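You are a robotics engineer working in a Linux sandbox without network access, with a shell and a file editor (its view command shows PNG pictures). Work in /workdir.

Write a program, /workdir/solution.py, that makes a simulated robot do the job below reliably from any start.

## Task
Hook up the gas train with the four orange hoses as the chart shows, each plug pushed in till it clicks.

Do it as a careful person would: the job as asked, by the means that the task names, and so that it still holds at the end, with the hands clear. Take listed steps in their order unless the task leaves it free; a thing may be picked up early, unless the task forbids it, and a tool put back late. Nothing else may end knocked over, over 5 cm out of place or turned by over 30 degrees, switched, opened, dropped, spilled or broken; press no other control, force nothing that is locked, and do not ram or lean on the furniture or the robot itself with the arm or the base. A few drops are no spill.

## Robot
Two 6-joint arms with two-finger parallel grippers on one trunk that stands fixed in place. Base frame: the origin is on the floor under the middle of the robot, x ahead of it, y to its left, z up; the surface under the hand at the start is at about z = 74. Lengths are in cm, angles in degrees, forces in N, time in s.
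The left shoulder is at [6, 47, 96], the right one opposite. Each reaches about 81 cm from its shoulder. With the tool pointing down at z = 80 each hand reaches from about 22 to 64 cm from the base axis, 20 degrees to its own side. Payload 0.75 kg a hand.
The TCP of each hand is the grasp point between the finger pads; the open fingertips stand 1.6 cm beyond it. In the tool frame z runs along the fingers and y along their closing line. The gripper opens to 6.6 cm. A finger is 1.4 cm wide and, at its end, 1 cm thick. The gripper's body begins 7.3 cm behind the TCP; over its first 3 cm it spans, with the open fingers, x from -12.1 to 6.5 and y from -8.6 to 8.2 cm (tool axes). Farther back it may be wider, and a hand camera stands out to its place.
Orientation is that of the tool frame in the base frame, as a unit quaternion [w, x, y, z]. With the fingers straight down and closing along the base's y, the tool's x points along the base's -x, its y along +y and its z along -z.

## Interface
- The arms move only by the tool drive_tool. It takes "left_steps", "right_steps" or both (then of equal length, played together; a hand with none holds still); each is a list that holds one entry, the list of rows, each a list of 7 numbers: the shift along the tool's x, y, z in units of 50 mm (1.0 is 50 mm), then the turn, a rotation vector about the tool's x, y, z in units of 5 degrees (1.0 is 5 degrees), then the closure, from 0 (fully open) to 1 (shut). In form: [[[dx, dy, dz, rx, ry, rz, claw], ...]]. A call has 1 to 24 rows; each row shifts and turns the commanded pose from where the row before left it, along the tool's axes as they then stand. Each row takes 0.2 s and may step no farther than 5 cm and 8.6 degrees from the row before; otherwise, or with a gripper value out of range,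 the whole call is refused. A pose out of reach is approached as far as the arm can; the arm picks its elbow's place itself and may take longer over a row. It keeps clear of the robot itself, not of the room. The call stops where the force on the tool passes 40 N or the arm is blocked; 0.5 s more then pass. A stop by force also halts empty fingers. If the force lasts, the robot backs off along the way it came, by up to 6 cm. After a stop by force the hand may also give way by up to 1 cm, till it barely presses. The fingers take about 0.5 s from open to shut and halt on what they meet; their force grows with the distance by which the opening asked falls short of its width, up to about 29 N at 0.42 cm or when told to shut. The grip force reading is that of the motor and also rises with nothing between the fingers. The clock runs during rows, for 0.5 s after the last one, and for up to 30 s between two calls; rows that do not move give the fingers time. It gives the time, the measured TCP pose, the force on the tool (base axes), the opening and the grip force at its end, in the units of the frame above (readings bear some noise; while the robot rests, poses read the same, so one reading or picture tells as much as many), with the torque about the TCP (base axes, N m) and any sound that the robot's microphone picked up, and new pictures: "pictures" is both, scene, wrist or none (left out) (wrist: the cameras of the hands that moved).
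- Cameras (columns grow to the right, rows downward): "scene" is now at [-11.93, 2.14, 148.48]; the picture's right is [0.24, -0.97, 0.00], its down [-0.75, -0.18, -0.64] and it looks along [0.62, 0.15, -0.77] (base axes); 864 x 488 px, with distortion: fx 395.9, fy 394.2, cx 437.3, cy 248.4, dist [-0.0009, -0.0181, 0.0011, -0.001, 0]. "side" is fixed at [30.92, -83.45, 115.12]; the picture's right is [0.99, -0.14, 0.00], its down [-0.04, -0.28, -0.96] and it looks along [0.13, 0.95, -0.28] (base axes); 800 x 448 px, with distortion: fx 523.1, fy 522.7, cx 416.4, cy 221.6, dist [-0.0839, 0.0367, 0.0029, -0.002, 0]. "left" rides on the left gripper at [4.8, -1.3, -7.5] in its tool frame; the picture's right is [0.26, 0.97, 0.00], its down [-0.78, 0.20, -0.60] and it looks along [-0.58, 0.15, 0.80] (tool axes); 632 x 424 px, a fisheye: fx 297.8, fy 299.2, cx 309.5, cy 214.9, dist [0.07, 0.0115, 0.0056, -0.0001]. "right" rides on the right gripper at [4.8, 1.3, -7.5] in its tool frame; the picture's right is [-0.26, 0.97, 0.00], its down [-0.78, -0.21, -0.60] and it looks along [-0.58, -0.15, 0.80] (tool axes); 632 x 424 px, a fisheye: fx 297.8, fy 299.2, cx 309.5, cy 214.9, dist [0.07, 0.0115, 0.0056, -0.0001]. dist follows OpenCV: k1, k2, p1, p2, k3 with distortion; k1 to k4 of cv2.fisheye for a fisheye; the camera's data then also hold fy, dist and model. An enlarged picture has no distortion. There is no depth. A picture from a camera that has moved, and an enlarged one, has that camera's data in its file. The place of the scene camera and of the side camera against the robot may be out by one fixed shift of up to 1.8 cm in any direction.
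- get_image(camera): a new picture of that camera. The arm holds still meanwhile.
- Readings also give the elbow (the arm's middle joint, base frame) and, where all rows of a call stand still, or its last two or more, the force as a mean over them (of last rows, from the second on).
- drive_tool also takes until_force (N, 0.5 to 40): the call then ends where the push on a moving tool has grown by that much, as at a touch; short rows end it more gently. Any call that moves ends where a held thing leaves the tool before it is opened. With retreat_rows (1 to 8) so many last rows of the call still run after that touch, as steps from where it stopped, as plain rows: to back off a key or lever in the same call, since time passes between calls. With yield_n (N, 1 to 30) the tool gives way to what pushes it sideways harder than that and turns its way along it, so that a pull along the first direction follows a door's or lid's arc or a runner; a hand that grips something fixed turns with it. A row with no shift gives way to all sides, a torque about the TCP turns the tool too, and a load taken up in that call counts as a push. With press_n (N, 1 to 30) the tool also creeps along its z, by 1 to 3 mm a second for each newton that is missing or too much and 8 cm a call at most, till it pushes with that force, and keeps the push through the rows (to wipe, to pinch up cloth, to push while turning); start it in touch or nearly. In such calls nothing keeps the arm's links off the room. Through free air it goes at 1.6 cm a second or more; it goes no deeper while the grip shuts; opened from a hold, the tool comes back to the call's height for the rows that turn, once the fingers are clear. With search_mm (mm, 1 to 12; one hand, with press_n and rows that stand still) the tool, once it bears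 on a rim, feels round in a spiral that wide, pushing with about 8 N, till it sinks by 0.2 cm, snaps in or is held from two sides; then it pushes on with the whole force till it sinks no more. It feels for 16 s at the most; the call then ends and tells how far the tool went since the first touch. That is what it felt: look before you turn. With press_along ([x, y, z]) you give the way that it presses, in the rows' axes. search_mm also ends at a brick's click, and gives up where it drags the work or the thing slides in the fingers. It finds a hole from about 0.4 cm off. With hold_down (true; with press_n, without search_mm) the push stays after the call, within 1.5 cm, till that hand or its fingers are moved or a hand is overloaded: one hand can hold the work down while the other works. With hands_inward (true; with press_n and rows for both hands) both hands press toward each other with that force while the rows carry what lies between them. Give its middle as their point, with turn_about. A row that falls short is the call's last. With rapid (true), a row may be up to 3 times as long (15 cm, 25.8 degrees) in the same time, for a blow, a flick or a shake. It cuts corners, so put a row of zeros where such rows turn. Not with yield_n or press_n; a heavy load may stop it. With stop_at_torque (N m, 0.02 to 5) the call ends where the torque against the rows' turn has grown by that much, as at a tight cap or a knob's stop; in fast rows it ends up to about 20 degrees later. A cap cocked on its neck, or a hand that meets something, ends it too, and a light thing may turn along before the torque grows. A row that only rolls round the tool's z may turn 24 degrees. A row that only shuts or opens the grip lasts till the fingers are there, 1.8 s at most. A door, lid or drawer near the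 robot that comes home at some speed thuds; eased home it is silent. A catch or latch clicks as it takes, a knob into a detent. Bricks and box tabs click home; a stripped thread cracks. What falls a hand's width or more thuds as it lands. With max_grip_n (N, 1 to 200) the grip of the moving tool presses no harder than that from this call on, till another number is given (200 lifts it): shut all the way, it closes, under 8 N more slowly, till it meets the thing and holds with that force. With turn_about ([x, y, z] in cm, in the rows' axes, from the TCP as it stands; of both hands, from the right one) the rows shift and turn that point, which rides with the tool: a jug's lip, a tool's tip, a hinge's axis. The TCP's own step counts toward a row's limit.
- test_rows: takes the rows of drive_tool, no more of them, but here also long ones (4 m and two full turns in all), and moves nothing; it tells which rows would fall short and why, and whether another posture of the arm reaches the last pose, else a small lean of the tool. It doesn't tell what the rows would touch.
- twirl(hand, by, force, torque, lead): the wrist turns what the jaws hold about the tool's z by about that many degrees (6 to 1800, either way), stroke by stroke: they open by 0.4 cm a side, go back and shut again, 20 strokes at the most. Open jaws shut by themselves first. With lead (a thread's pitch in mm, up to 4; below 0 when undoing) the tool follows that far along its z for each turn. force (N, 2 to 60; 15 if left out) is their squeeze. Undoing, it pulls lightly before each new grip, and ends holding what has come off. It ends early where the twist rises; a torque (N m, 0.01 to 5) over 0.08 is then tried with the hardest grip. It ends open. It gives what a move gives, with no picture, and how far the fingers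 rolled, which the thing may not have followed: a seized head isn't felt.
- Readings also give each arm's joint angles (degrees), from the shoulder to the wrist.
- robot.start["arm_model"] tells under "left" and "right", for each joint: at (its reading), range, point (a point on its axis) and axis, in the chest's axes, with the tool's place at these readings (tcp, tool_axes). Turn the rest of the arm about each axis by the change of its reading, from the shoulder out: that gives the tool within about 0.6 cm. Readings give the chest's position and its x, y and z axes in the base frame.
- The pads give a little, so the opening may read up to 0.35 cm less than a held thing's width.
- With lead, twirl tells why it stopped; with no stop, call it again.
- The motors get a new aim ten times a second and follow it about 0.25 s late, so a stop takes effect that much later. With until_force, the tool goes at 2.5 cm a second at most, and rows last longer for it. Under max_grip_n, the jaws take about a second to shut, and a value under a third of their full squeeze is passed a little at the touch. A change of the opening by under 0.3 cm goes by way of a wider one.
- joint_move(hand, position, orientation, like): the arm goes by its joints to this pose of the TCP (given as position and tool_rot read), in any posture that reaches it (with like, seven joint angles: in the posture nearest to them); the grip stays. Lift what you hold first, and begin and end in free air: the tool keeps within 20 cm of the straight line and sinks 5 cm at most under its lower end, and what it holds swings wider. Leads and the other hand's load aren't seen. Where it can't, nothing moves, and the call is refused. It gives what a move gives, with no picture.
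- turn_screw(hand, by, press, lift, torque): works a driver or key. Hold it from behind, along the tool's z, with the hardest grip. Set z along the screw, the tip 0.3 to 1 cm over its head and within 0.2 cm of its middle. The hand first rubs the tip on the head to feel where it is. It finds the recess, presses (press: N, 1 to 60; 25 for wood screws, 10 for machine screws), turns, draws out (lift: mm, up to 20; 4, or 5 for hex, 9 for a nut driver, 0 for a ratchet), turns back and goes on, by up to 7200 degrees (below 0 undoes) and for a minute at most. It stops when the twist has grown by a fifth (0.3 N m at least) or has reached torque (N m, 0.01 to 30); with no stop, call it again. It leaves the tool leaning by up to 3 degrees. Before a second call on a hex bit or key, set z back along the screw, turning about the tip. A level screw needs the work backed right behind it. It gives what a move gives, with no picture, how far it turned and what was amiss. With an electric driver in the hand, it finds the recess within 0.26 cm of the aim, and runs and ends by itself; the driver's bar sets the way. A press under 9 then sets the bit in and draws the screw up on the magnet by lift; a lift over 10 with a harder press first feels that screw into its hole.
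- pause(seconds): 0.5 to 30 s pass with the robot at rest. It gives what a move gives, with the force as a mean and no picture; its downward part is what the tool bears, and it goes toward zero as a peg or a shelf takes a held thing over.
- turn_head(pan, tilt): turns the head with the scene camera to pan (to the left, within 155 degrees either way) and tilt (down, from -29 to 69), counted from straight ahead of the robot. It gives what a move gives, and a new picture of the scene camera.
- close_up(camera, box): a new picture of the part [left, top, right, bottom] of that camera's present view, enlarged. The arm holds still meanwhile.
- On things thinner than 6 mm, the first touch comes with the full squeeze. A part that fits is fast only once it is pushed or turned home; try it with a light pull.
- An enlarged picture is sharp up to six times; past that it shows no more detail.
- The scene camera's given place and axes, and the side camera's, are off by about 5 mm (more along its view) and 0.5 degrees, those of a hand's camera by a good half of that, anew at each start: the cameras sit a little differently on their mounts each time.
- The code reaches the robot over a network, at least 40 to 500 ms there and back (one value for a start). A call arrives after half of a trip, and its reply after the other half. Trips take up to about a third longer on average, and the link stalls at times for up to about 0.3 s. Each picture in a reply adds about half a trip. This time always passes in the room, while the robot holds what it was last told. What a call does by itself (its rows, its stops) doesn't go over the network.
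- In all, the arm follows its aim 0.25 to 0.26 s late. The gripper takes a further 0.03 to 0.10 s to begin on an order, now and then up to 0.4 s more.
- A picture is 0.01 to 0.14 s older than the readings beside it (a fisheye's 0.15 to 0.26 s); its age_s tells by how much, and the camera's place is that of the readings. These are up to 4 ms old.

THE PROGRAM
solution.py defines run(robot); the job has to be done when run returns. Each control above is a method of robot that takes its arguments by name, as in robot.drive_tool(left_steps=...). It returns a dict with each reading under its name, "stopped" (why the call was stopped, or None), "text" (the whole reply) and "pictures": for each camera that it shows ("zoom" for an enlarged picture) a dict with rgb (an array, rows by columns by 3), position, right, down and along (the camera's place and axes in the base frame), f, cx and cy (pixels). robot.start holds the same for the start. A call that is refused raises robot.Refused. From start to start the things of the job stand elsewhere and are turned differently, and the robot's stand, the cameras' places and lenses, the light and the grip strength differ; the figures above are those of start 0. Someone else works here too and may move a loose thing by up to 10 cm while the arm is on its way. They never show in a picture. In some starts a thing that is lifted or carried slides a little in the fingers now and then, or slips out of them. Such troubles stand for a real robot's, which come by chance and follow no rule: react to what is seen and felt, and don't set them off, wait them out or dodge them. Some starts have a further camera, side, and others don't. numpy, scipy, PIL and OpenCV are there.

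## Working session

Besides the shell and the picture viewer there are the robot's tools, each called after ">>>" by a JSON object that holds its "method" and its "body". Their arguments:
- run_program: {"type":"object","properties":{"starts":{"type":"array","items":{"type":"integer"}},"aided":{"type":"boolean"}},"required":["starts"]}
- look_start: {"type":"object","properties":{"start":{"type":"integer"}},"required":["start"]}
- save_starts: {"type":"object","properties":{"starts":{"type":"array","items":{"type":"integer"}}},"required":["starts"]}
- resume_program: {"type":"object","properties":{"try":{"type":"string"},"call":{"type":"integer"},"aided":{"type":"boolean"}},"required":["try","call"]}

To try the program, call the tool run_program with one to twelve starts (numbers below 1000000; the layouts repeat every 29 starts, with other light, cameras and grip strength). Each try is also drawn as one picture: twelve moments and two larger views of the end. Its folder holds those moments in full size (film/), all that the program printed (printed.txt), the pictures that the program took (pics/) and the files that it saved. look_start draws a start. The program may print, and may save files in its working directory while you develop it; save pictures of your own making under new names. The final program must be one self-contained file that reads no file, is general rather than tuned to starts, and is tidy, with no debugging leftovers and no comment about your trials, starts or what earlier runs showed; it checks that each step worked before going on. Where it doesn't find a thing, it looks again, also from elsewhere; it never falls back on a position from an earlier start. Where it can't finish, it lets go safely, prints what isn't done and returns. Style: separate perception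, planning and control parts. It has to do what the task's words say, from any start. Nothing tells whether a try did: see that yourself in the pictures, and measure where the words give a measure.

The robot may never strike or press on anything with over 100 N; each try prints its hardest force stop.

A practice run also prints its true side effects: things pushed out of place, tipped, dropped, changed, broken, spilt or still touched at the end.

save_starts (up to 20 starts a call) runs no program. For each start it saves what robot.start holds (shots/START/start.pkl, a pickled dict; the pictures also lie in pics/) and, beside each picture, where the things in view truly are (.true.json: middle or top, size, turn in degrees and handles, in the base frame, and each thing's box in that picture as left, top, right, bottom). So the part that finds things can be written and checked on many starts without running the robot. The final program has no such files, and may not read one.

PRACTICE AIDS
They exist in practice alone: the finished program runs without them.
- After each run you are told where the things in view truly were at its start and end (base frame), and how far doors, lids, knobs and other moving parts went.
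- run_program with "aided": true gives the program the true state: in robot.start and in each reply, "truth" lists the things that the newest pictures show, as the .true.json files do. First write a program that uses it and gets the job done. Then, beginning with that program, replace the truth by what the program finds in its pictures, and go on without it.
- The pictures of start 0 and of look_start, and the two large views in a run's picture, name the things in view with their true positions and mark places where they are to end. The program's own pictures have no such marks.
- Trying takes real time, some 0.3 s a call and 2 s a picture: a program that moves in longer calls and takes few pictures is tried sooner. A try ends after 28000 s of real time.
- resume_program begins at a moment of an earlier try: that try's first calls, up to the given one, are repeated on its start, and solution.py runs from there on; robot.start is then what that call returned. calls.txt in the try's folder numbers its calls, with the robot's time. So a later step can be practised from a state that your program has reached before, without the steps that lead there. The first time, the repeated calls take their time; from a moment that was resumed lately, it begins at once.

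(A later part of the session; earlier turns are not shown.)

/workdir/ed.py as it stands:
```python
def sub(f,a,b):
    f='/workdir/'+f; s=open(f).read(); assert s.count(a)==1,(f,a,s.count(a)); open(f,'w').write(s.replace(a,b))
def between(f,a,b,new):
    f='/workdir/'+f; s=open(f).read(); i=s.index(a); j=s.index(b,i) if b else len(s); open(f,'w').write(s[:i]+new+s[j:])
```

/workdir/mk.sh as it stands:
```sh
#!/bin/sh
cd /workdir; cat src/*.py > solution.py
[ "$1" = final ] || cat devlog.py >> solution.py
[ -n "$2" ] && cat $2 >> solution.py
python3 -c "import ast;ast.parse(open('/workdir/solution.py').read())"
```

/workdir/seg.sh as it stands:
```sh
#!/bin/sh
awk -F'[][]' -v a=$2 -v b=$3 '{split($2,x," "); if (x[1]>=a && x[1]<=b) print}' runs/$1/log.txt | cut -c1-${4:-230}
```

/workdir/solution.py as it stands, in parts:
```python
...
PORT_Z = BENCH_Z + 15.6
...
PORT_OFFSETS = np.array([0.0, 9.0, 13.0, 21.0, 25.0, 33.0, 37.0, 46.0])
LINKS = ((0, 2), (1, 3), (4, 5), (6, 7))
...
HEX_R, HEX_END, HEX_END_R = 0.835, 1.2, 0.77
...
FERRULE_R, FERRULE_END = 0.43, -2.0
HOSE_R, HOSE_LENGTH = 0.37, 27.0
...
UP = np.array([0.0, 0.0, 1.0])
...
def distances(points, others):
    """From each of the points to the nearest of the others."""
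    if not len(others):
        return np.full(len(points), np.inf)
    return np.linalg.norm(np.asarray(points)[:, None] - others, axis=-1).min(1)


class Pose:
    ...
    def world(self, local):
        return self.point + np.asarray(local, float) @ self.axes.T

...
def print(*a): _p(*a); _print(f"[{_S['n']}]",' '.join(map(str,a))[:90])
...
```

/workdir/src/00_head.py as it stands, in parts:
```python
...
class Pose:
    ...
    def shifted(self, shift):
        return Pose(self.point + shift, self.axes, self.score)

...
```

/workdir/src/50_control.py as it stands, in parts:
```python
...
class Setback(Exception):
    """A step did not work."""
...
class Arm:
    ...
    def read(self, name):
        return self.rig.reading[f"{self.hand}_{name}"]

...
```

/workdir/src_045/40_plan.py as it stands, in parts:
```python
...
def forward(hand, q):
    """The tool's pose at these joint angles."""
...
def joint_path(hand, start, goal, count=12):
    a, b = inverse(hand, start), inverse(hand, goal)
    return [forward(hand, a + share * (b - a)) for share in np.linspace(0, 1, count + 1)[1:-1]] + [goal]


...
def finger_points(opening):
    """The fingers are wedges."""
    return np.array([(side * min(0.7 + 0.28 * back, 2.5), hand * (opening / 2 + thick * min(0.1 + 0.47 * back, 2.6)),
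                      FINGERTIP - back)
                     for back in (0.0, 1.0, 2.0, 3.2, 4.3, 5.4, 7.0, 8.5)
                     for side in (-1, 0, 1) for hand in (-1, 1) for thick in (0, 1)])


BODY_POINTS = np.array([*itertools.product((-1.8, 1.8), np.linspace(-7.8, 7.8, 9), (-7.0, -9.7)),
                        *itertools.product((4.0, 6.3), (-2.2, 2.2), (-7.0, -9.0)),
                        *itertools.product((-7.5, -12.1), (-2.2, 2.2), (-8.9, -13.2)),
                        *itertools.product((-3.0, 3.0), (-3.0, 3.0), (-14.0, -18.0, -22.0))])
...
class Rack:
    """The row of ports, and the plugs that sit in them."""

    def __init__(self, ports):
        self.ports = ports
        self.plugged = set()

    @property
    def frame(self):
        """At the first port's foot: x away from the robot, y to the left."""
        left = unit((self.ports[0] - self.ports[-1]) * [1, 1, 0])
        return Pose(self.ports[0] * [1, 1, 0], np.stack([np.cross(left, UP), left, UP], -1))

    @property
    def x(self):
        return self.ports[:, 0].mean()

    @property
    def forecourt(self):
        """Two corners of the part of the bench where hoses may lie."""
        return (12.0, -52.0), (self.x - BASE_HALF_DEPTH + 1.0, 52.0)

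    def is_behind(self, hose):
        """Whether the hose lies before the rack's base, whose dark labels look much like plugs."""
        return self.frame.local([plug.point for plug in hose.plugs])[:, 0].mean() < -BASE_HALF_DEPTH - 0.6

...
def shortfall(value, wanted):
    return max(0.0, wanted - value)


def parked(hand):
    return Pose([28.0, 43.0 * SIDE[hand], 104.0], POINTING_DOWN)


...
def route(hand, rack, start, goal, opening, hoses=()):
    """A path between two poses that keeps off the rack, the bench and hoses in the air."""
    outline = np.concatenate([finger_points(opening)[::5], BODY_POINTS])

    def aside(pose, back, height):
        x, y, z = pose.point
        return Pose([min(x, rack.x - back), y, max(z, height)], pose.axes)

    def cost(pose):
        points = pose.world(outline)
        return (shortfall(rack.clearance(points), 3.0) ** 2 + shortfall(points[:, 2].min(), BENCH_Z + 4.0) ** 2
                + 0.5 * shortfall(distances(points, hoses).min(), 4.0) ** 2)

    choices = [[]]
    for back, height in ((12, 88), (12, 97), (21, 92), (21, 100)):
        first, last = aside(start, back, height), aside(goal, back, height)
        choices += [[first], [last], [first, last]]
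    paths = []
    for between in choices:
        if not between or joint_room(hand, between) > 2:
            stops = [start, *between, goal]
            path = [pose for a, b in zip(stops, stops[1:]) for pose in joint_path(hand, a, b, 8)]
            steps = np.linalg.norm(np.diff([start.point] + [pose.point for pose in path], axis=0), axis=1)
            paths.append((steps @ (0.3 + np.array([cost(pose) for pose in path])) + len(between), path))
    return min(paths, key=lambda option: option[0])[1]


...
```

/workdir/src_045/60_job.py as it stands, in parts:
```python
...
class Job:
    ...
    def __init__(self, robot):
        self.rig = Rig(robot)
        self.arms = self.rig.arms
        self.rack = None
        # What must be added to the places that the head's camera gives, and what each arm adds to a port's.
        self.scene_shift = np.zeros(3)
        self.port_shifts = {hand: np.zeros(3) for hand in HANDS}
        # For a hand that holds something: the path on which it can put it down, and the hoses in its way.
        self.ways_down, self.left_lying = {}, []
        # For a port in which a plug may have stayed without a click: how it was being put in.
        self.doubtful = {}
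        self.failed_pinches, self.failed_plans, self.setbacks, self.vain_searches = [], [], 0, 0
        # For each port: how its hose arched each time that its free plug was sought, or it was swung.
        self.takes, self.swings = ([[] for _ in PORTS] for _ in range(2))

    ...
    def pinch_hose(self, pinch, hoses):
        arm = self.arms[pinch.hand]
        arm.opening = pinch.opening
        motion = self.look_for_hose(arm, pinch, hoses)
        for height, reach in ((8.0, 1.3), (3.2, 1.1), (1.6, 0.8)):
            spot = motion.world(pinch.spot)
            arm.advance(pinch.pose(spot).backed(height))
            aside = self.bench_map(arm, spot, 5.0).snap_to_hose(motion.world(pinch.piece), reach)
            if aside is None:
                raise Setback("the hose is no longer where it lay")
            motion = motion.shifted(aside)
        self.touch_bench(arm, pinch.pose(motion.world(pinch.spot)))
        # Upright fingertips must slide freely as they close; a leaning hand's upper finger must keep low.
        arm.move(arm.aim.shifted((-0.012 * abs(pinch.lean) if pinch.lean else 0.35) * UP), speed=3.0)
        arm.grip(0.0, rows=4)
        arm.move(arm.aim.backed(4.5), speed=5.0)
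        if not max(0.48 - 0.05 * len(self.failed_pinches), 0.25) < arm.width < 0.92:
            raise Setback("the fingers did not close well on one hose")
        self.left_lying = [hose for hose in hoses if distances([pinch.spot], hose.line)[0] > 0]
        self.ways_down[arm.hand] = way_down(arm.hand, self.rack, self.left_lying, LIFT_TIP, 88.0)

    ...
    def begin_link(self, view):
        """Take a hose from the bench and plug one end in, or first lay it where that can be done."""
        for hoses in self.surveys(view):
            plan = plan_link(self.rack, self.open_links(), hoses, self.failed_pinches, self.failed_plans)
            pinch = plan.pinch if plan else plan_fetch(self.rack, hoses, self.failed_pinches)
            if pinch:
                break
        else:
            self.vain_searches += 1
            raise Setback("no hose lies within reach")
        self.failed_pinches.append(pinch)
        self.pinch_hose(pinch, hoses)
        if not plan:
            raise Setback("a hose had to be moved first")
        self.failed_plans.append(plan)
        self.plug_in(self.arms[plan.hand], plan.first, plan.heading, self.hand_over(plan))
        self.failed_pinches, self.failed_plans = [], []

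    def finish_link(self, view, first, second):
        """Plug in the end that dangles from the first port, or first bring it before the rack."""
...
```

```bash
cd /workdir && cat src/30_fit.py
```

```text
# ----------------------------------------------------------------------------
# Perception: fitting the outline of a plug or a port to a close picture
# ----------------------------------------------------------------------------
DARK, PLAIN, FAINT = 0.3, -0.12, -0.05


def ring(radius, level, angles):
    level = np.broadcast_to(level, np.shape(angles))
    return np.stack([radius * np.cos(angles), radius * np.sin(angles), level], -1)


def flanks(eye, radius, low, high):
    """The two sides of a cylinder that show against the background, for eyes in its frame."""
    angles = np.arctan2(eye[:, 1:2], eye[:, :1]) + half_turn(eye, radius) * [-1, 1]
    return np.stack([ring(radius, low, angles), ring(radius, high, angles)], 2)


def half_turn(eye, radius):
    return np.arccos(np.clip(radius / np.hypot(eye[:, :1], eye[:, 1:2]), 0, 1))


def rim(eye, radius, level, near, pieces=4):
    """The near or the far arc of a circle, as chords."""
    facing, half = np.arctan2(eye[:, 1:2], eye[:, :1]), half_turn(eye, radius)
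    middle, half = (facing, half) if near else (facing + np.pi, np.pi - half)
    grow = 1 + (np.pi / pieces) ** 2 / 12
    points = ring(radius * grow, level, middle + half * np.linspace(-1, 1, pieces + 1))
    return np.stack([points[:, :-1], points[:, 1:]], 2)


def end_rim(eye, radius, level, outward, pieces=4):
    """The arc of a cylinder's end that shows against the background."""
    hidden = (eye[:, 2] - level) * outward < 0
    return np.where(hidden[:, None, None, None], rim(eye, radius, level, True, pieces),
                    rim(eye, radius, level, False, pieces))


def shared(total, shown):
    return total * shown / (shown.sum(1, keepdims=True) + 1e-6)


def plug_outline(eye):
    """A plug's edges in its own frame, as groups of (ends, weight, a level inside, rounding,
    the step in brightness of a clear edge: above 0 if it is dark inside, below 0 if either way)."""
    angles = np.arange(7) * np.pi / 3
    facing = eye @ ring(1.0, 0.0, angles[:6] + np.pi / 6).T > HEX_R * np.sqrt(0.75)
    long = np.stack([ring(HEX_R, level, angles[:6]) for level in (0.15 - HEX_END, HEX_END - 0.15)], 1)
    fronts, backs = (np.stack([ring(HEX_END_R, level, angles[:6]), ring(HEX_END_R, level, angles[1:])], 1)
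                     for level in (HEX_END, -HEX_END))
    before = np.roll(facing, 1, axis=1)
    ridges = 1.0 * (facing & before)
    front_rim, back_rim = 1.0 * (facing != (eye[:, 2:] > HEX_END)), 1.0 * (facing != (eye[:, 2:] < -HEX_END))
    return [(long[None], 1.0 * (facing != before), 0.0, 0.0, DARK),
            (long[None], shared(0.6, ridges), 0.0, 0.0, FAINT),
            (fronts[None], shared(1.4, front_rim), 0.0, 0.0, DARK),
            (backs[None], shared(1.1, back_rim), 0.0, 0.0, DARK),
            (flanks(eye, NOSE_R, HEX_END + 0.25, NOSE_END - 0.2), 0.8, 0.0, 0.0, PLAIN),
            (end_rim(eye, NOSE_END_R, NOSE_END, 1, 3), 0.15, 0.0, 0.0, PLAIN),
            (flanks(eye, FERRULE_R, FERRULE_END + 0.05, -HEX_END - 0.25), 0.25, 0.0, 0.0, PLAIN)]


def port_outline(eye):
    """The same for a port, whose frame has z upward from the middle of its top."""
    return [(flanks(eye, PORT_R, 0.2 - PORT_H, -0.15), 1.5, -1.0, 0.0, PLAIN),
            (rim(eye, PORT_R - PORT_ROUND, -PORT_ROUND, False, 6), 0.3, -1.0, PORT_ROUND, PLAIN),
            (rim(eye, PORT_R - PORT_ROUND, PORT_ROUND - PORT_H, True, 6), 0.3, -1.0, PORT_ROUND, PLAIN),
            (rim(eye, PORT_R - 0.3 * PORT_ROUND, -0.3 * PORT_ROUND, True, 6), 0.15, 0.0, 0.0, -DARK),
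            (rim(eye, HOLE_R, 0.0, True), 0.3, 0.0, 0.0, DARK),
            (rim(eye, HOLE_R, 0.0, False), 0.3, 0.0, 0.0, DARK)]


class OutlineFitter:
    """Moves a model about till its outline lies on the picture's edges."""

    def __init__(self, view, channels=(1 / 3, 1 / 3, 1 / 3)):
        """channels: the mix of red, green and blue in which a dark inside is darker."""
        self.view, self.channels = view, np.array(channels, np.float32)
        self.log = np.log(view.rgb.astype(np.float32) + 20.0)
        self.smooth = blurred(view.rgb, 2.0)
        self.levels = {}
        self.random = np.random.default_rng(0)

    def level(self, reach):
        """The picture, blurred to suit samples that lie so many pixels off an edge."""
        if reach not in self.levels:
            self.levels[reach] = blurred(self.log, 0.5 * reach)
        return self.levels[reach]

    def pixels(self, points, axes, local):
        """Where places given in each candidate's own frame lie in the picture."""
        local = np.broadcast_to(local, (len(points), *np.shape(local)[1:]))
        world = local.reshape(len(points), -1, 3) @ np.swapaxes(axes, 1, 2) + points[:, None]
        return self.view.project(world).reshape(*local.shape[:-1], 2)

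    def cover(self, mask, points, axes, local):
        """The mask's mean over these places of each candidate."""
        return sample(mask, self.pixels(points, axes, np.asarray(local, float)[None])).mean(1)

    def edges(self, outline, points, axes, count):
        """Spots along each candidate's edges, with outward normals, weights and kinds."""
        groups = outline(np.einsum("nij,ni->nj", axes, self.view.pose.point - points))
        shapes = [(len(points), group[0].shape[1]) for group in groups]
        ends = np.concatenate([np.broadcast_to(g[0], (*s, 2, 3)) for g, s in zip(groups, shapes)], 1)
        weight, inner, rounding, kind = (
            np.concatenate([np.broadcast_to(g[k], s) for g, s in zip(groups, shapes)], 1) for k in (1, 2, 3, 4))
        a, b = np.moveaxis(self.pixels(points, axes, ends), 2, 0)
        normal = unit(b - a)[..., ::-1] * [-1, 1]
        inner = self.pixels(points, axes, inner[..., None] * UP)
        normal *= np.sign(np.sum(((a + b) / 2 - inner) * normal, -1, keepdims=True))
        outward = normal * (rounding * self.view.scale_at(points)[:, None])[..., None]
        spots = (a + outward)[:, :, None] + ((np.arange(count) + 0.5) / count)[:, None] * (b - a)[:, :, None]
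        return spots, normal[:, :, None], weight, kind

    def change(self, spots, normal, kind, reach):
        """How much the picture changes across each edge, from 0 to 1."""
        image = self.level(reach)
        inside = np.all((spots > 1) & (spots < self.view.size - 2), -1, keepdims=True)
        step = ((sample(image, spots + reach * normal) - sample(image, spots - reach * normal)) * inside).mean(-2)
        return np.where(kind > 0, step @ self.channels, -np.sqrt((step ** 2).mean(-1))) / kind

    def contrast(self, outline, points, axes, reach, count=4):
        spots, normal, weight, kind = self.edges(outline, points, axes, count)
        change = self.change(spots, normal, kind, reach)
        return (weight * change / (np.abs(change) + 1)).sum(1) / weight.sum(1)

    def search(self, merit, guess, spread, widths, rounds=6, crowd=160):
        """Cross-entropy search about the guess. spread: three shifts and three turns in its axes;
        widths: how far off the outline the picture is sampled, stage by stage, in cm."""
        mean, covariance = np.zeros(6), np.eye(6)
        ranks = np.log(crowd / 4 + 0.5) - np.log(np.arange(1, crowd // 4 + 1))
        ranks /= ranks.sum()
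        for width in widths:
            reach = max(1.5, round(width * self.view.scale_at(guess.point), 1))
            for _ in range(rounds):
                tries = self.random.multivariate_normal(mean, covariance, crowd)
                scores = merit(*candidates(guess, tries * spread), reach) - 0.002 * (tries ** 2).sum(1)
                best = tries[np.argsort(-scores)[:len(ranks)]]
                covariance = 0.3 * covariance + 0.7 * ((best - mean).T * ranks) @ (best - mean)
                mean = ranks @ best
        points, axes = candidates(guess, mean[None] * spread)
        return Pose(points[0], axes[0], float(merit(points, axes, reach)[0]))

    def nearest_edges(self, outline, fit, reach):
        """For short pieces of the outline: where the picture has an edge beside them, and how sure."""
        spots, normal, weight, kind = (a[0] for a in self.edges(outline, fit.point[None], fit.axes[None], 24))
        spots, normal = spots.reshape(-1, 4, 6, 2), normal[:, None]
        shifts = np.arange(-reach, reach + 0.01, 0.25)
        change = self.change(spots + shifts[:, None, None, None, None] * normal, normal, kind[:, None], 1.0)
        peak = change.max(0)
        pull = np.clip(change - 0.8 * peak, 0, None) * (np.abs(shifts[:, None, None] - shifts[change.argmax(0)]) < 1.6)
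        shift = (pull * shifts[:, None, None]).sum(0) / (pull.sum(0) + 1e-9)
        sure = np.clip(peak, 0, None) / (np.abs(peak) + 0.7) * (np.abs(shift) < reach - 0.6)
        return spots.mean(2) + shift[..., None] * normal[:, :, 0], normal[:, :, 0], sure * weight[:, None]

    def polish(self, outline, fit, spread):
        """Least squares on the edges beside the outline, to a fraction of a pixel."""
        step = np.zeros(6)
        for reach in (5.0, 3.0, 2.5):
            points, axes = candidates(fit, step[None] * spread)
            found, normal, sure = self.nearest_edges(outline, Pose(points[0], axes[0]), reach)
            for _ in range(4):
                steps = step + np.vstack([np.zeros(6), 1e-3 * np.eye(6)])
                spots = self.edges(outline, *candidates(fit, steps * spread), 4)[0]
                misses = np.sum((spots - found) * normal, -1).reshape(7, -1)
                slopes = (misses[1:] - misses[0]) / 1e-3
                weighted = slopes * 4 * sure.ravel() / (1 + (misses[0] / (0.25 * reach)) ** 2)
                step -= np.linalg.solve(weighted @ slopes.T + np.eye(6), weighted @ misses[0] + step)
        points, axes = candidates(fit, step[None] * spread)
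        return Pose(points[0], axes[0], float(self.contrast(outline, points, axes, 2.0, 12)[0]))


def candidates(guess, steps):
    """Points and axes of the guess when shifted, tilted and rolled by each of these steps."""
    tilts = Rotation.from_rotvec(np.radians(steps[:, 3:] * [1, 1, 0]))
    rolls = Rotation.from_rotvec(np.radians(steps[:, 3:] * [0, 0, 1]))
    return guess.point + steps[:, :3] @ guess.axes.T, guess.axes @ (tilts * rolls).as_matrix()


def on_axis(*levels):
    return np.outer(levels, UP)


def inside(radius, *levels):
    return np.concatenate([ring(radius, level, np.arange(6) * np.pi / 3) for level in levels])


def distinct_best(points, scores, count, apart):
    """The best few candidates that lie so far from one another."""
    scores, chosen = scores.copy(), []
    while len(chosen) < count and scores.max() > -np.inf:
        chosen.append(scores.argmax())
        scores[np.linalg.norm(points - points[chosen[-1]], axis=1) < apart] = -np.inf
    return chosen


class PlugFinder(OutlineFitter):
    """A plug is a grey hexagon at the end of an orange hose."""

    def __init__(self, view):
        super().__init__(view)
        self.orange = orangeness(self.smooth).astype(np.float32)
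        top, low = self.smooth.max(-1), self.smooth.min(-1)
        darker = 0.65 - top / np.percentile(top, 90)
        self.grey = np.clip((0.45 - (top - low) / (top + 20)) / 0.15, 0, 1) * np.clip(darker / 0.2, 0, 1)
        self.grey = self.grey.astype(np.float32)

    def colours(self, points, axes):
        hose = self.cover(self.orange, points, axes, inside(0.15, FERRULE_END - 0.35, FERRULE_END - 0.8))
        ferrule = self.cover(self.orange, points, axes, on_axis(-1.4, -1.65))
        body = self.cover(self.grey, points, axes, inside(0.55, -0.95, 0.0, 0.95))
        return (0.3 + 0.7 * hose) * (1 - 0.7 * ferrule) * body

    def merit(self, points, axes, reach):
        return self.contrast(plug_outline, points, axes, reach) + 0.25 * self.colours(points, axes)

    def refine(self, guess, doubt=1.0):
        """The plug near a guess that is good to about doubt times 2 mm and 5 degrees."""
        ray = guess.point - self.view.pose.point
        facing = frame_along(guess.axis, ray)
        roll = heading_of(facing.T @ guess.axes[:, 0])
        spread = np.array([0.35 * doubt, 0.15 * doubt, 0.15 * doubt, 4 * doubt, 5 * doubt, 12.0])
        start = Pose(guess.point, facing @ turn(UP, (roll + 30) % 60 - 30))
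        widths = [width for width in (0.2, 0.1, 0.05) if width <= 0.16 * doubt + 0.02]
        return self.polish(plug_outline, self.search(self.merit, start, spread, widths), spread)

    def locate(self, guess, closing, width):
        """A gripped plug that should be just there, but may have slid or rolled. The width between
        the fingers, along the line on which they close, tells how its hexagon lies."""
        def merit(fit):
            return fit.score - 0.5 * abs(np.ptp(fit.world(inside(HEX_R, 0.0)) @ closing) - PAD_GIVE - width)

        ray = unit(guess.point - self.view.pose.point)
        starts = [guess.shifted(step * ray).rolled(roll) for step in (-0.5, 0.5) for roll in (-20, 20)]
        fits = [self.refine(guess), self.refine(guess.rolled(30), 2.0), *map(self.refine, starts)]
        if max(fit.score for fit in fits) < 0.45:
            fits.append(self.find(guess, 2.0))
        return max((fit for fit in fits if fit and fit.score > 0.3), key=merit, default=None)

    def find(self, guess, radius):
        """The plug within the radius of the guess, or None."""
        depth = self.view.pose.local(guess.point)[2]
        every = max(1, int(0.16 * self.view.scale_at(guess.point)))
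        anchors = np.argwhere(self.orange[::every, ::every] > 0.7)[:, ::-1] * every
        ray = guess.point - self.view.pose.point
        found = []
        depths = depth + np.linspace(-0.7, 0.7, 5) * min(radius, 0.4 * depth)
        for depth, lean in itertools.product(depths, range(-50, 51, 10)):
            frame = frame_along(turn(ray, lean) @ guess.axis, ray)
            points = self.view.at_depth(anchors, depth) + (0.3 - FERRULE_END) * frame[:, 2]
            points = points[np.linalg.norm(points - guess.point, axis=1) < radius]
            if len(points):
                axes = np.repeat(frame[None], len(points), 0)
                best = np.argsort(-self.colours(points, axes))[:60]
                found.append((points[best], axes[best]))
        if not found:
            return None
        points, axes = (np.concatenate(parts) for parts in zip(*found))
        reach = max(1.5, round(0.2 * self.view.scale_at(guess.point), 1))
        scores = self.merit(points, axes, reach) + 0.25 * self.colours(points, axes)
        best = self.best_of([Pose(points[k], axes[k]) for k in distinct_best(points, scores, 3, 1.0)], 2.5)
        best = max(best, self.best_of([best] * 3, 2.0), key=lambda fit: fit.score)
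        return best if best.score > 0.3 and np.linalg.norm(best.point - guess.point) < 1.3 * radius else None

    def lies_before(self, plug, x):
        """Whether a plug that was found is well short of this x, and not one there that passes for a nearer one."""
        ray = plug.point - self.view.pose.point
        farther = plug.shifted(ray * (x - plug.point[0]) / ray[0])
        return plug.point[0] < x - 5.0 and plug.score > self.best_of([farther] * 3, 3.0).score

    def best_of(self, guesses, doubt):
        fits = [self.refine(guess.rolled(roll), doubt) for guess, roll in zip(guesses, (0, 20, -20))]
        for fit in fits:
            fit.score *= self.colours(fit.point[None], fit.axes[None])[0] ** 0.3
        return max(fits, key=lambda fit: fit.score)


class PortFinder(OutlineFitter):
    """A port is a coloured upright cylinder with a hole that lacks its colour, even where the top glares."""

    TINTS = {"red": (1.0, -0.35, -0.35), "blue": (-0.35, -0.35, 1.0), "white": (1 / 3, 1 / 3, 1 / 3)}

    def __init__(self, view, colour):
        super().__init__(view, self.TINTS[colour])
        self.mask = colour_masks(self.smooth)[colour].astype(np.float32)
        self.tint = np.maximum(self.smooth @ self.channels, 0)

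    def colours(self, points, axes):
        top = sample(self.tint, self.pixels(points, axes, inside(0.62, 0.0)[None]))
        hole = 1 - self.cover(self.tint, points, axes, inside(0.15, 0.0)) / (np.sort(top, 1)[:, 1:4].mean(1) + 1)
        return self.cover(self.mask, points, axes, inside(0.7, -0.4, -1.1, -1.8)) * np.clip(hole / 0.4, 0, 1)

    def merit(self, points, axes, reach):
        return self.contrast(port_outline, points, axes, reach) + 0.25 * self.colours(points, axes)

    def refine(self, guess, doubt=1.0):
        """The port near a guess that is good to about doubt times 2 mm."""
        start = Pose(guess.point, frame_along(guess.axis, guess.point - self.view.pose.point))
        spread = np.array([0.25 * doubt, 0.12 * doubt, 0.12 * doubt, 1.5 * doubt, 1.5 * doubt, 0.0])
        widths = [width for width in (0.16, 0.08, 0.04) if width <= 0.1 * doubt]
        fit = self.polish(port_outline, self.search(self.merit, start, spread, widths), spread)
        fit.score *= self.cover(self.mask, fit.point[None], fit.axes[None], inside(0.65, -0.7, -1.5))[0]
        return fit

    def locate(self, guess):
        """A port that was seen just there before, or None."""
        return (self.most_likely([self.refine(guess)], guess, 5.0, 0.5, 0.13)
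                or self.most_likely(self.fits_round(guess, 1.2), guess, 5.0, 0.36, 0.13))

    def find(self, guess, radius):
        """The port within the radius of the guess and about as high, or None."""
        return self.most_likely(self.fits_round(guess, radius), guess, 11.0, 0.4, 0.0)

    @staticmethod
    def most_likely(fits, guess, tilt, score, per_cm):
        """The best fit that leans no more than this and is the clearer the farther it lies from the
        guess, since the chart behind the rack has marks that look much like a white port."""
        fits = [fit for fit in fits if angle_between(fit.axis, guess.axis) < tilt
                and fit.score > score + per_cm * np.linalg.norm(fit.point - guess.point)]
        return max(fits, key=lambda fit: fit.score, default=None)

    def fits_round(self, guess, radius):
        ray = guess.point - self.view.pose.point
        fine, coarse = (np.arange(-radius, radius + 0.01, step) for step in (0.15, 0.4))
        shifts = np.array(list(itertools.product(fine, fine, coarse))) @ frame_along(ray, UP).T
        points = guess.point + shifts[(np.abs(shifts[:, 2]) < 1.4) & (np.linalg.norm(shifts, axis=1) < 1.2 * radius)]
        axes = np.repeat(guess.axes[None], len(points), 0)
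        best = np.argsort(-self.colours(points, axes))[:1500]
        points, axes = points[best], axes[best]
        scores = self.merit(points, axes, round(0.15 * self.view.scale_at(guess.point), 1))
        return [self.refine(Pose(points[k], guess.axes), 2.0) for k in distinct_best(points, scores, 4, 0.7)]


class Average:
    """The mean of several sightings of one thing. It starts afresh when the thing has clearly moved."""

    def __init__(self, guess, trust, memory):
        """The guess counts as so many sightings of the axis as it is trusted, and as none of the place."""
        self.pose, self.count, self.trust, self.memory = guess, 0, trust, memory

    def add(self, pose):
        if np.linalg.norm(pose.point - self.pose.point) > 0.35:
            self.count = 0
        if angle_between(pose.axis, self.pose.axis) > 12.0:
            self.trust = 0
        self.count, self.trust = min(self.count + 1, 4), min(self.trust + 1, self.memory)
        axis = self.pose.axis + (pose.axis - self.pose.axis) / self.trust
        point = self.pose.point + (pose.point - self.pose.point) / self.count
        self.pose = Pose(point, frame_along(axis, pose.axes[:, 0]))
```

```bash
cd /workdir && cat runs/045_start331/printed.txt | cut -c1-300 | tail -30; grep -n "stopped\|Setback" runs/045_start331/log.txt | cut -c1-300; ls runs/045_start331/film
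```

```text
[330] Setback: stopped in row 18 (left hand): the force on the tool passed its limit at 40 N (th
[347] Setback: the hose is no longer where it lay
[364] Setback: the hose is no longer where it lay
480:[330   698s]     l [ 37.09  27.09 101.35] F[-4  4 -2] w3.18 q[ 44   3  98 -21  82  46] ['stopped in row 18 (left hand): the force on the tool passed its limit at 40 N (the readings are from after the stop); the commanded pose is now the measured one']
481:[330   698s] Setback: stopped in row 18 (left hand): the force on the tool passed its limit at 40 N (the readings are from after the stop); the commanded pose is now the measured one
504:[347   728s] Setback: the hose is no longer where it lay
527:[364   761s] Setback: the hose is no longer where it lay
00_0s.png
01_39s.png
02_96s.png
03_139s.png
04_195s.png
05_304s.png
06_420s.png
07_611s.png
08_698s.png
09_772s.png
10_940s.png
11_1020s.png
```

View /workdir/runs/045_start331/film.png

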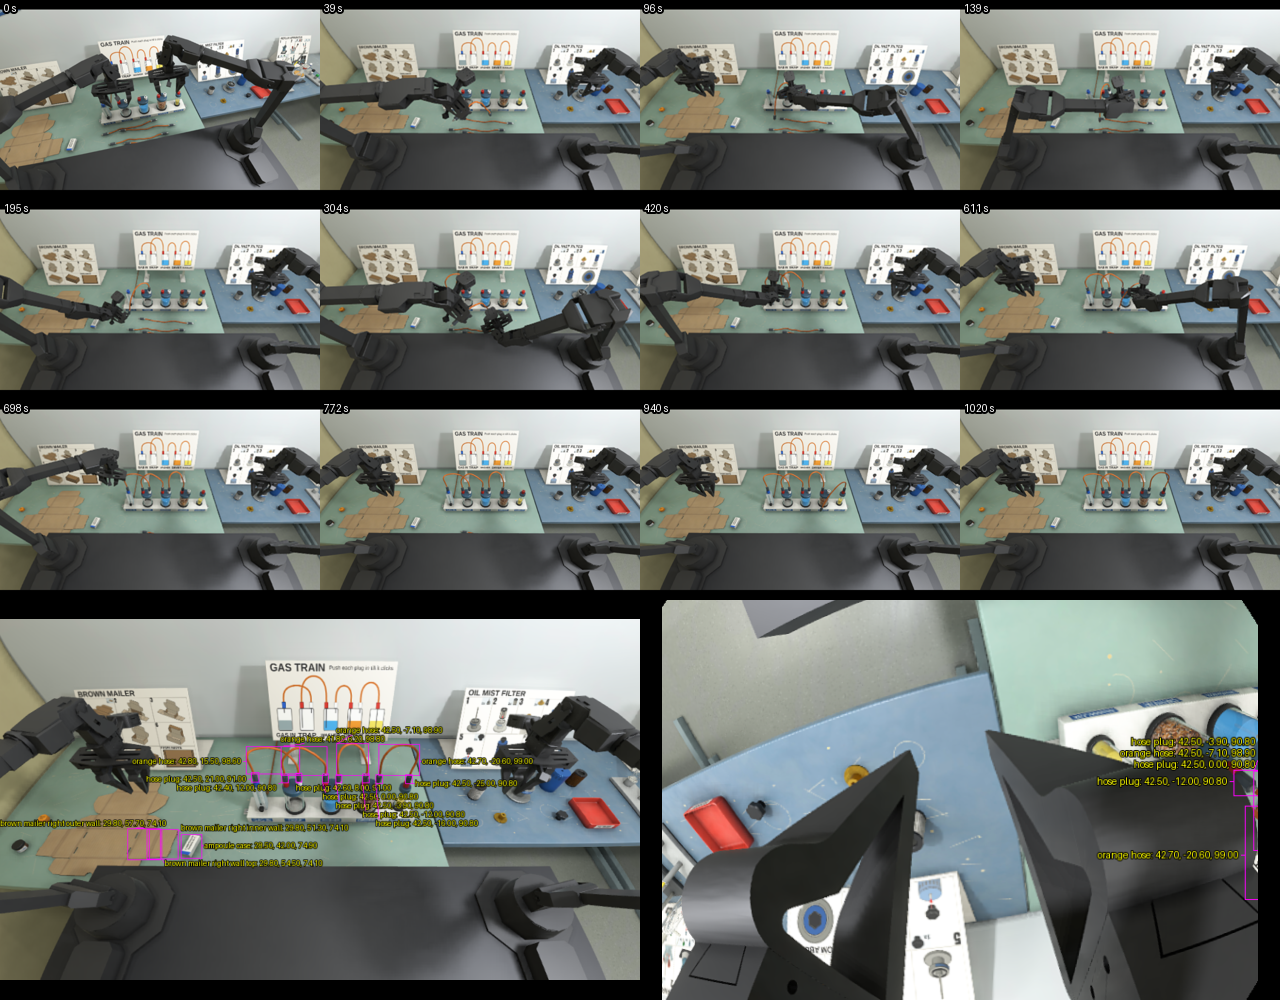

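```bash
cd /workdir && cat > /tmp/e1.py <<'EOF'
import sys; sys.path.insert(0,'/workdir')
from ed import *
sub('src/40_plan.py','''    def is_behind(self, hose):''','''    @property
    def arches(self):
        """Points on the hoses that sit in both their ports: each stands as half an ellipse."""
        angles, points = np.linspace(0, np.pi, 15), []
        for a, b in (self.ports[list(link)] for link in LINKS if self.plugged >= set(link)):
            rise = np.sqrt(2 * (HOSE_LENGTH / np.pi) ** 2 - (b - a) @ (b - a) / 4)
            middle = (a + b) / 2 + (HEX_END - FERRULE_END) * UP
            points.extend(middle + np.outer(np.cos(angles), (b - a) / 2) + np.outer(np.sin(angles), rise * UP))
        return points

    def is_behind(self, hose):''')
sub('src/40_plan.py','''    outline = np.concatenate([finger_points(opening)[::5], BODY_POINTS])
''','''    outline, arches = np.concatenate([finger_points(opening)[::5], BODY_POINTS]), rack.arches
''')
sub('src/40_plan.py','''                + 0.5 * shortfall(distances(points, hoses).min(), 4.0) ** 2)
''','''                + 0.5 * shortfall(distances(points, hoses).min(), 4.0) ** 2
                + 0.5 * shortfall(distances(points, arches).min(), 5.0) ** 2)
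''')
EOF
python3 /tmp/e1.py && ./mk.sh final && cat dev.py | head -40 && cat > /tmp/t1.py <<'EOF'
import sys; sys.path.insert(0,'/workdir')
from solution import *
np.set_printoptions(precision=1,suppress=True,linewidth=200)
ports=np.array([[42.5,21-o,PORT_Z] for o in PORT_OFFSETS]); rack=Rack(ports); rack.plugged={0,1,2,3,4,5}
st=forward('left',np.array([75,48,58,-62,76,97.]))
print(st.point)
path=route('left',rack,st,parked('left'),2.7)
out=np.concatenate([finger_points(2.7),BODY_POINTS])
for p in path: print(p.point, round(distances(p.world(out),rack.arches).min(),1))
EOF
python3 /tmp/t1.py
```

```text
import glob, json, pickle, sys, time
for _f in sorted(glob.glob('/workdir/src/*.py')): exec(compile(open(_f).read(),_f,'exec'))
np.set_printoptions(precision=2,suppress=True,linewidth=200)
from montage import montage
def load(f):
    f=f.replace('.png','').replace('.json','')
    p=json.load(open(f+'.json')); p['rgb']=cv2.imread(f+'.png')[:,:,::-1].copy(); return p
def true_plugs(s):
    T={}
    for f in glob.glob(f'/workdir/shots/{s%29}/pics/*.true.json'):
        for t in json.load(open(f))['things']:
            if t['name']=='hose plug': T[tuple(t['centre'])]=t
    return list(T.values())
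def draw(view,fits,scale=1.0,gamma=0.7):
    im=(255*(view.rgb[:,:,::-1]/255.)**gamma).astype(np.uint8); im=cv2.resize(im,None,fx=scale,fy=scale,interpolation=cv2.INTER_CUBIC)
    for outline,f in fits:
        if f is None: continue
        eye=(f.axes.T@(view.pose.point-f.point))[None]
        for ends,w,_,rnd,dark in outline(eye):
            P=view.project(ends[0]@f.axes.T+f.point); w=np.broadcast_to(w,(1,len(P)))[0]
            for (a,b),k in zip(P,w):
                if k>0: cv2.line(im,tuple(np.round(((a+.5)*scale-.5)*16).astype(int)),tuple(np.round(((b+.5)*scale-.5)*16).astype(int)),(0,255,0) if dark>0 else (255,0,255),1,cv2.LINE_AA,4)
    return im
def records(d):
    """recorded fits of a try, each with its view"""
    R=pickle.load(open(d+'/rec.pkl','rb')); Z=[(f,json.load(open(f))) for f in sorted(glob.glob(d+'/pics/*_zoom.json'))]
    for r in R:
        m=[f for f,j in Z if np.allclose(j['position'],r['cam'],atol=.006) and np.allclose([j['cx'],j['cy']],r['centre'],atol=.06)]
        r['file']=m[0] if m else None
    return R
import os,functools
@functools.lru_cache(None)
def gains(d,cam): return colour_gains(View(load(f'{d}/000_{cam}.png')))
def camera_of(f):
    n=os.path.basename(f)
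    if 'zoom' not in n: return n[4:].split('.')[0]
    p=json.load(open(f.replace('.png','.json')))['position']
    if p[2]>135: return 'scene'
    return None
def bview(f,cam=None):
[37.4 -3.9 93.3]
[35.3 -4.2 93.2] 5.5
[33.3 -4.4 93.2] 7.5
[31.3 -4.5 93.2] 9.5
[29.3 -4.5 93.1] 11.5
[27.3 -4.5 93.2] 13.4
[25.3 -4.4 93.2] 15.4
[23.4 -4.2 93.2] 17.3
[21.5 -3.9 93.3] 19.2
[28.4  2.2 95.8] 12.3
[33.3  9.3 98. ] 7.4
[36.2 16.7 99.9] 5.3
[ 37.1  24.  101.5] 4.6
[ 36.4  30.6 102.6] 7.6
[ 34.3  36.1 103.4] 12.9
[ 31.3  40.3 103.9] 18.4
[ 28.  43. 104.] 23.3
```

```bash
cd /workdir && cat > /tmp/e1.py <<'EOF'
import sys; sys.path.insert(0,'/workdir')
from ed import *
sub('src/40_plan.py','''    choices = [[]]
    for back, height in ((12, 88), (12, 97), (21, 92), (21, 100)):
        first, last = aside(start, back, height), aside(goal, back, height)
        choices += [[first], [last], [first, last]]
''','''    choices, halfway = [[]], joint_path(hand, start, goal, 2)[0]
    for back, height in ((12, 88), (12, 97), (21, 92), (21, 100)):
        first, middle, last = (aside(pose, back, height) for pose in (start, halfway, goal))
        choices += [[first], [middle], [last], [first, middle], [middle, last], [first, last]]
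''')
EOF
python3 /tmp/e1.py && ./mk.sh final && time python3 /tmp/t1.py
```

```text
[37.4 -3.9 93.3]
[36.1 -0.9 95.5] 4.9
[34.6  2.5 97.5] 6.0
[32.9  6.1 99.1] 8.4
[ 31.   10.  100.4] 9.7
[ 28.8  14.  101.4] 12.1
[ 26.5  18.1 102. ] 14.3
[ 24.1  22.3 102.3] 16.3
[ 21.5  26.4 102.1] 17.5
[ 23.1  28.6 102.1] 15.9
[ 24.4  30.7 102.2] 15.4
[ 25.5  32.9 102.4] 15.9
[ 26.3  35.  102.6] 17.0
[ 27.   37.  102.9] 18.0
[ 27.5  39.1 103.2] 19.4
[ 27.8  41.1 103.6] 21.2
[ 28.  43. 104.] 23.3
real	0m1.032s
user	0m1.182s
sys	0m0.060s
```

```bash
cd /workdir && cat t_pw.py; python3 t_pw.py | awk '{print}' | wc -l
```

```text
import re,glob
R=[]
for f in sorted(glob.glob('runs/0[34]*/log.txt')):
    L=open(f).read().split('\n'); plan=None
    for i,l in enumerate(L):
        if ' PLAN ' in l: plan=re.search(r'long (\S+) hd \S+ tip (\S+) lean (\S+)',l).groups()
        if '== hand_over' in l or 'did not close well on one' in l:
            W=[re.search(r' w(\S+) ',x).group(1) for x in L[i-2:i] if ' w' in x and 'q[' in x]
            if len(W)<2: continue
            rest=[]
            for x in L[i:]:
                if '== plug_in' in x or 'Setback' in x: break
                rest.append(x)
            ws=[re.search(r' w(\S+) ',y).group(1) for y in rest if 'q[' in y][:2]
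            R.append((float(W[1]),float(W[0]),f[5:17],plan,ws,x[13:90] if 'Setback' in x else ''))
R.sort()
for r in R:
    if r[0]<0.56 or r[5]: print(*r)
import numpy as np
print(len(R),np.percentile([r[0] for r in R],[5,10,25,50,75,95]))
234
```

```bash
cd /workdir && cat > /tmp/t2.py <<'EOF'
exec(open('t_pw.py').read().split('for r in R:')[0])
import numpy as np, collections
print(collections.Counter(round(r[1]-r[0],2) for r in R if r[0]>=0.47).most_common())
print(sorted(collections.Counter(r[0] for r in R).items()))
for r in R:
    if r[0]<0.5 and r[0]>0.2 or (r[1]-r[0]>0.035 and r[0]>0.2): print(*r)
EOF
python3 /tmp/t2.py | cut -c1-600 | head -40
```

```text
[(0.0, 275), (0.01, 19), (-0.01, 7), (0.02, 3), (0.05, 2), (-0.02, 2), (0.03, 1)]
[(0.0, 1), (0.03, 1), (0.39, 1), (0.45, 1), (0.46, 1), (0.48, 3), (0.49, 11), (0.5, 15), (0.51, 27), (0.52, 37), (0.53, 45), (0.54, 55), (0.55, 33), (0.56, 30), (0.57, 20), (0.58, 12), (0.59, 12), (0.6, 8), (0.61, 1)]
0.39 0.45 041_start217 ('18.5', '0', '13') ['0.37', '0.37'] Setback: stopped in row 5 (left hand): the held thing left the tool; the comm
0.45 0.52 045_start336 ('17.5', '0', '-13') ['0.0'] Setback: stopped in row 21 (left hand): the held thing left the tool; the com
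0.46 0.48 045_start333 ('24.5', '0', '-20') ['0.46', '0.41'] Setback: stopped in row 1 (left hand): the held thing left the tool; the comm
0.48 0.48 033_start19/ ('24.5', '0', '8') ['0.48', '0.48'] 
0.48 0.48 040_start207 ('25.5', '0', '0') ['0.48', '6.56'] 
0.48 0.48 043_start328 ('22.5', '0', '0') ['0.48', '0.48'] 
0.49 0.49 031_start2/l ('23.5', '0', '0') ['0.49', '0.49'] 
0.49 0.49 033_start17/ ('23.5', '0', '0') ['0.49', '6.57'] 
0.49 0.49 033_start18/ ('23.5', '0', '0') ['0.49', '6.58'] 
0.49 0.49 033_start19/ ('23.5', '0', '0') ['0.49', '0.49'] 
0.49 0.49 034_start24/ ('23.5', '0', '0') ['0.49', '6.6'] 
0.49 0.49 036_start130 ('24.5', '0', '13') ['0.49', '0.49'] 
0.49 0.49 040_start221 ('23.5', '0', '0') ['0.49', '6.61'] 
0.49 0.49 043_start326 ('23.5', '0', '0') ['0.5', '6.6'] 
0.49 0.49 043_start328 ('23.5', '0', '0') ['0.49', '0.49'] 
0.49 0.49 043_start330 ('24.5', '0', '-20') ['0.49', '0.49'] 
0.49 0.5 036_start126 ('25.5', '15', '-26') ['0.49', '0.49'] 
0.51 0.56 033_start20/ ('23.5', '0', '0') ['0.52', '0.52'] 
0.56 0.61 045_start339 ('17.5', '0', '-13') ['0.55', '0.55'] 
```

```bash
cd /workdir && cat > /tmp/e1.py <<'EOF'
import sys; sys.path.insert(0,'/workdir')
from ed import *
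sub('src/60_job.py','''            if aside is None:
                raise Setback("the hose is no longer where it lay")
            motion = motion.shifted(aside)
''','''            if aside is not None:
                motion = motion.shifted(aside)
            elif height > 2.0:  # Lower down, the fingers may hide it.
                raise Setback("the hose is no longer where it lay")
''')
sub('src/60_job.py','''        if not max(0.48 - 0.05 * len(self.failed_pinches), 0.25) < arm.width < 0.92:
            raise Setback''','''        # A hose that only the very tips have caught is squeezed thinner, and is apt to slip out.
        if not (0.465 if self.poor_grips < 3 else 0.3) < arm.width < 0.92:
            self.poor_grips += 1
            raise Setback''')
sub('src/60_job.py','''        self.failed_pinches, self.failed_plans, self.setbacks, self.vain_searches = [], [], 0, 0
''','''        self.failed_pinches, self.failed_plans = [], []
        self.setbacks, self.poor_grips, self.vain_searches = 0, 0, 0
''')
EOF
python3 /tmp/e1.py && ./mk.sh dev && awk 'length>120' src/*.py | wc -l; ./seg.sh 045_start333 0 2000 200 | grep "PLAN\|Setback\|Not done\|MATCH\|find_hoses" | cut -c1-200 | tail -50
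```

```text
0
[377   729s] find_hoses [([[43.1, -18.4], [41.9, 12.2]], 0.13), ([[37.0, -0.9]], 0.07)]
[377   729s] PLAN (4, 5) right heading 5 arch 130.0 pinch [42.32  6.3  74.37] long 23.5 hd -77 tip 30 lean 8 open 2.8 cpu 2.8
[380   740s] MATCH None
[382   741s] MATCH None
[384   743s] MATCH None
[384   743s] Setback: the hose is no longer where it lay
[390   753s] find_hoses [([[41.9, 12.2], [43.0, -18.4]], 0.08), ([[37.0, -0.9]], 0.09)]
[390   753s] PLAN (4, 5) right heading 5 arch 130.0 pinch [33.18  3.02 74.37] long 23.5 hd 140 tip 0 lean 0 open 2.8 cpu 2.1
[394   768s] MATCH None
[396   770s] MATCH None
[398   772s] MATCH None
[398   772s] Setback: the hose is no longer where it lay
[405   787s] find_hoses [([[43.1, -18.4], [42.0, 12.2]], 0.11), ([[36.9, -0.7]], 0.1)]
[405   787s] PLAN (4, 5) right heading 5 arch 130.0 pinch [41.95  8.33 74.37] long 25.5 hd -84 tip 15 lean 20 open 2.8 cpu 1.7
[408   796s] MATCH None
[410   798s] MATCH None
[412   800s] MATCH None
[412   800s] Setback: the hose is no longer where it lay
[418   810s] find_hoses [([[43.1, -18.4], [41.9, 12.2]], 0.1), ([[37.0, -0.9]], 0.07)]
[418   810s] PLAN (4, 5) right heading 5 arch 130.0 pinch [42.49  1.38 74.37] long 18.5 hd -103 tip 0 lean 13 open 2.8 cpu 1.7
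[421   819s] MATCH None
[423   821s] MATCH None
[425   823s] MATCH None
[425   823s] Setback: the hose is no longer where it lay
[431   833s] find_hoses [([[43.1, -18.4], [42.0, 12.2]], 0.1), ([[37.0, -0.9]], 0.08)]
[431   833s] PLAN (4, 5) right heading 5 arch 130.0 pinch [34.75  1.73 74.37] long 25.5 hd 140 tip 0 lean 0 open 2.8 cpu 1.7
[435   848s] MATCH None
[437   850s] MATCH None
[439   852s] MATCH None
[439   852s] Setback: the hose is no longer where it lay
[446   867s] find_hoses [([[43.0, -18.4], [41.9, 12.2]], 0.13), ([[37.0, -0.8]], 0.08)]
[446   867s] PLAN (4, 5) right heading 5 arch 130.0 pinch [42.25  6.3  74.37] long 23.5 hd -78 tip 30 lean 8 open 2.8 cpu 1.9
[449   876s] MATCH None
[451   878s] MATCH None
[453   880s] MATCH None
[453   880s] Setback: the hose is no longer where it lay
[459   889s] find_hoses [([[43.0, -18.4], [41.9, 12.2]], 0.11), ([[37.0, -0.9]], 0.07)]
[459   889s] PLAN (4, 5) right heading 5 arch 130.0 pinch [31.69  4.37 74.37] long 21.5 hd 136 tip 0 lean 0 open 2.8 cpu 1.7
[463   904s] MATCH None
[465   906s] MATCH None
[467   908s] MATCH None
[467   908s] Setback: the hose is no longer where it lay
[474   924s] find_hoses [([[41.9, 12.2], [43.0, -18.4]], 0.13), ([[37.0, -0.9]], 0.08)]
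[474   924s] PLAN (4, 5) right heading 5 arch 130.0 pinch [41.85  8.72 74.37] long 25.5 hd -83 tip 15 lean 13 open 2.8 cpu 2.3
[477   933s] MATCH None
[479   935s] MATCH None
[481   937s] MATCH None
[481   937s] Setback: the hose is no longer where it lay
[485   945s] Not done: the white port of the washer is not joined to the red port of the dryer.
[485   945s] Not done: the white port of the dryer is not joined to the red port of the bubbler.
```

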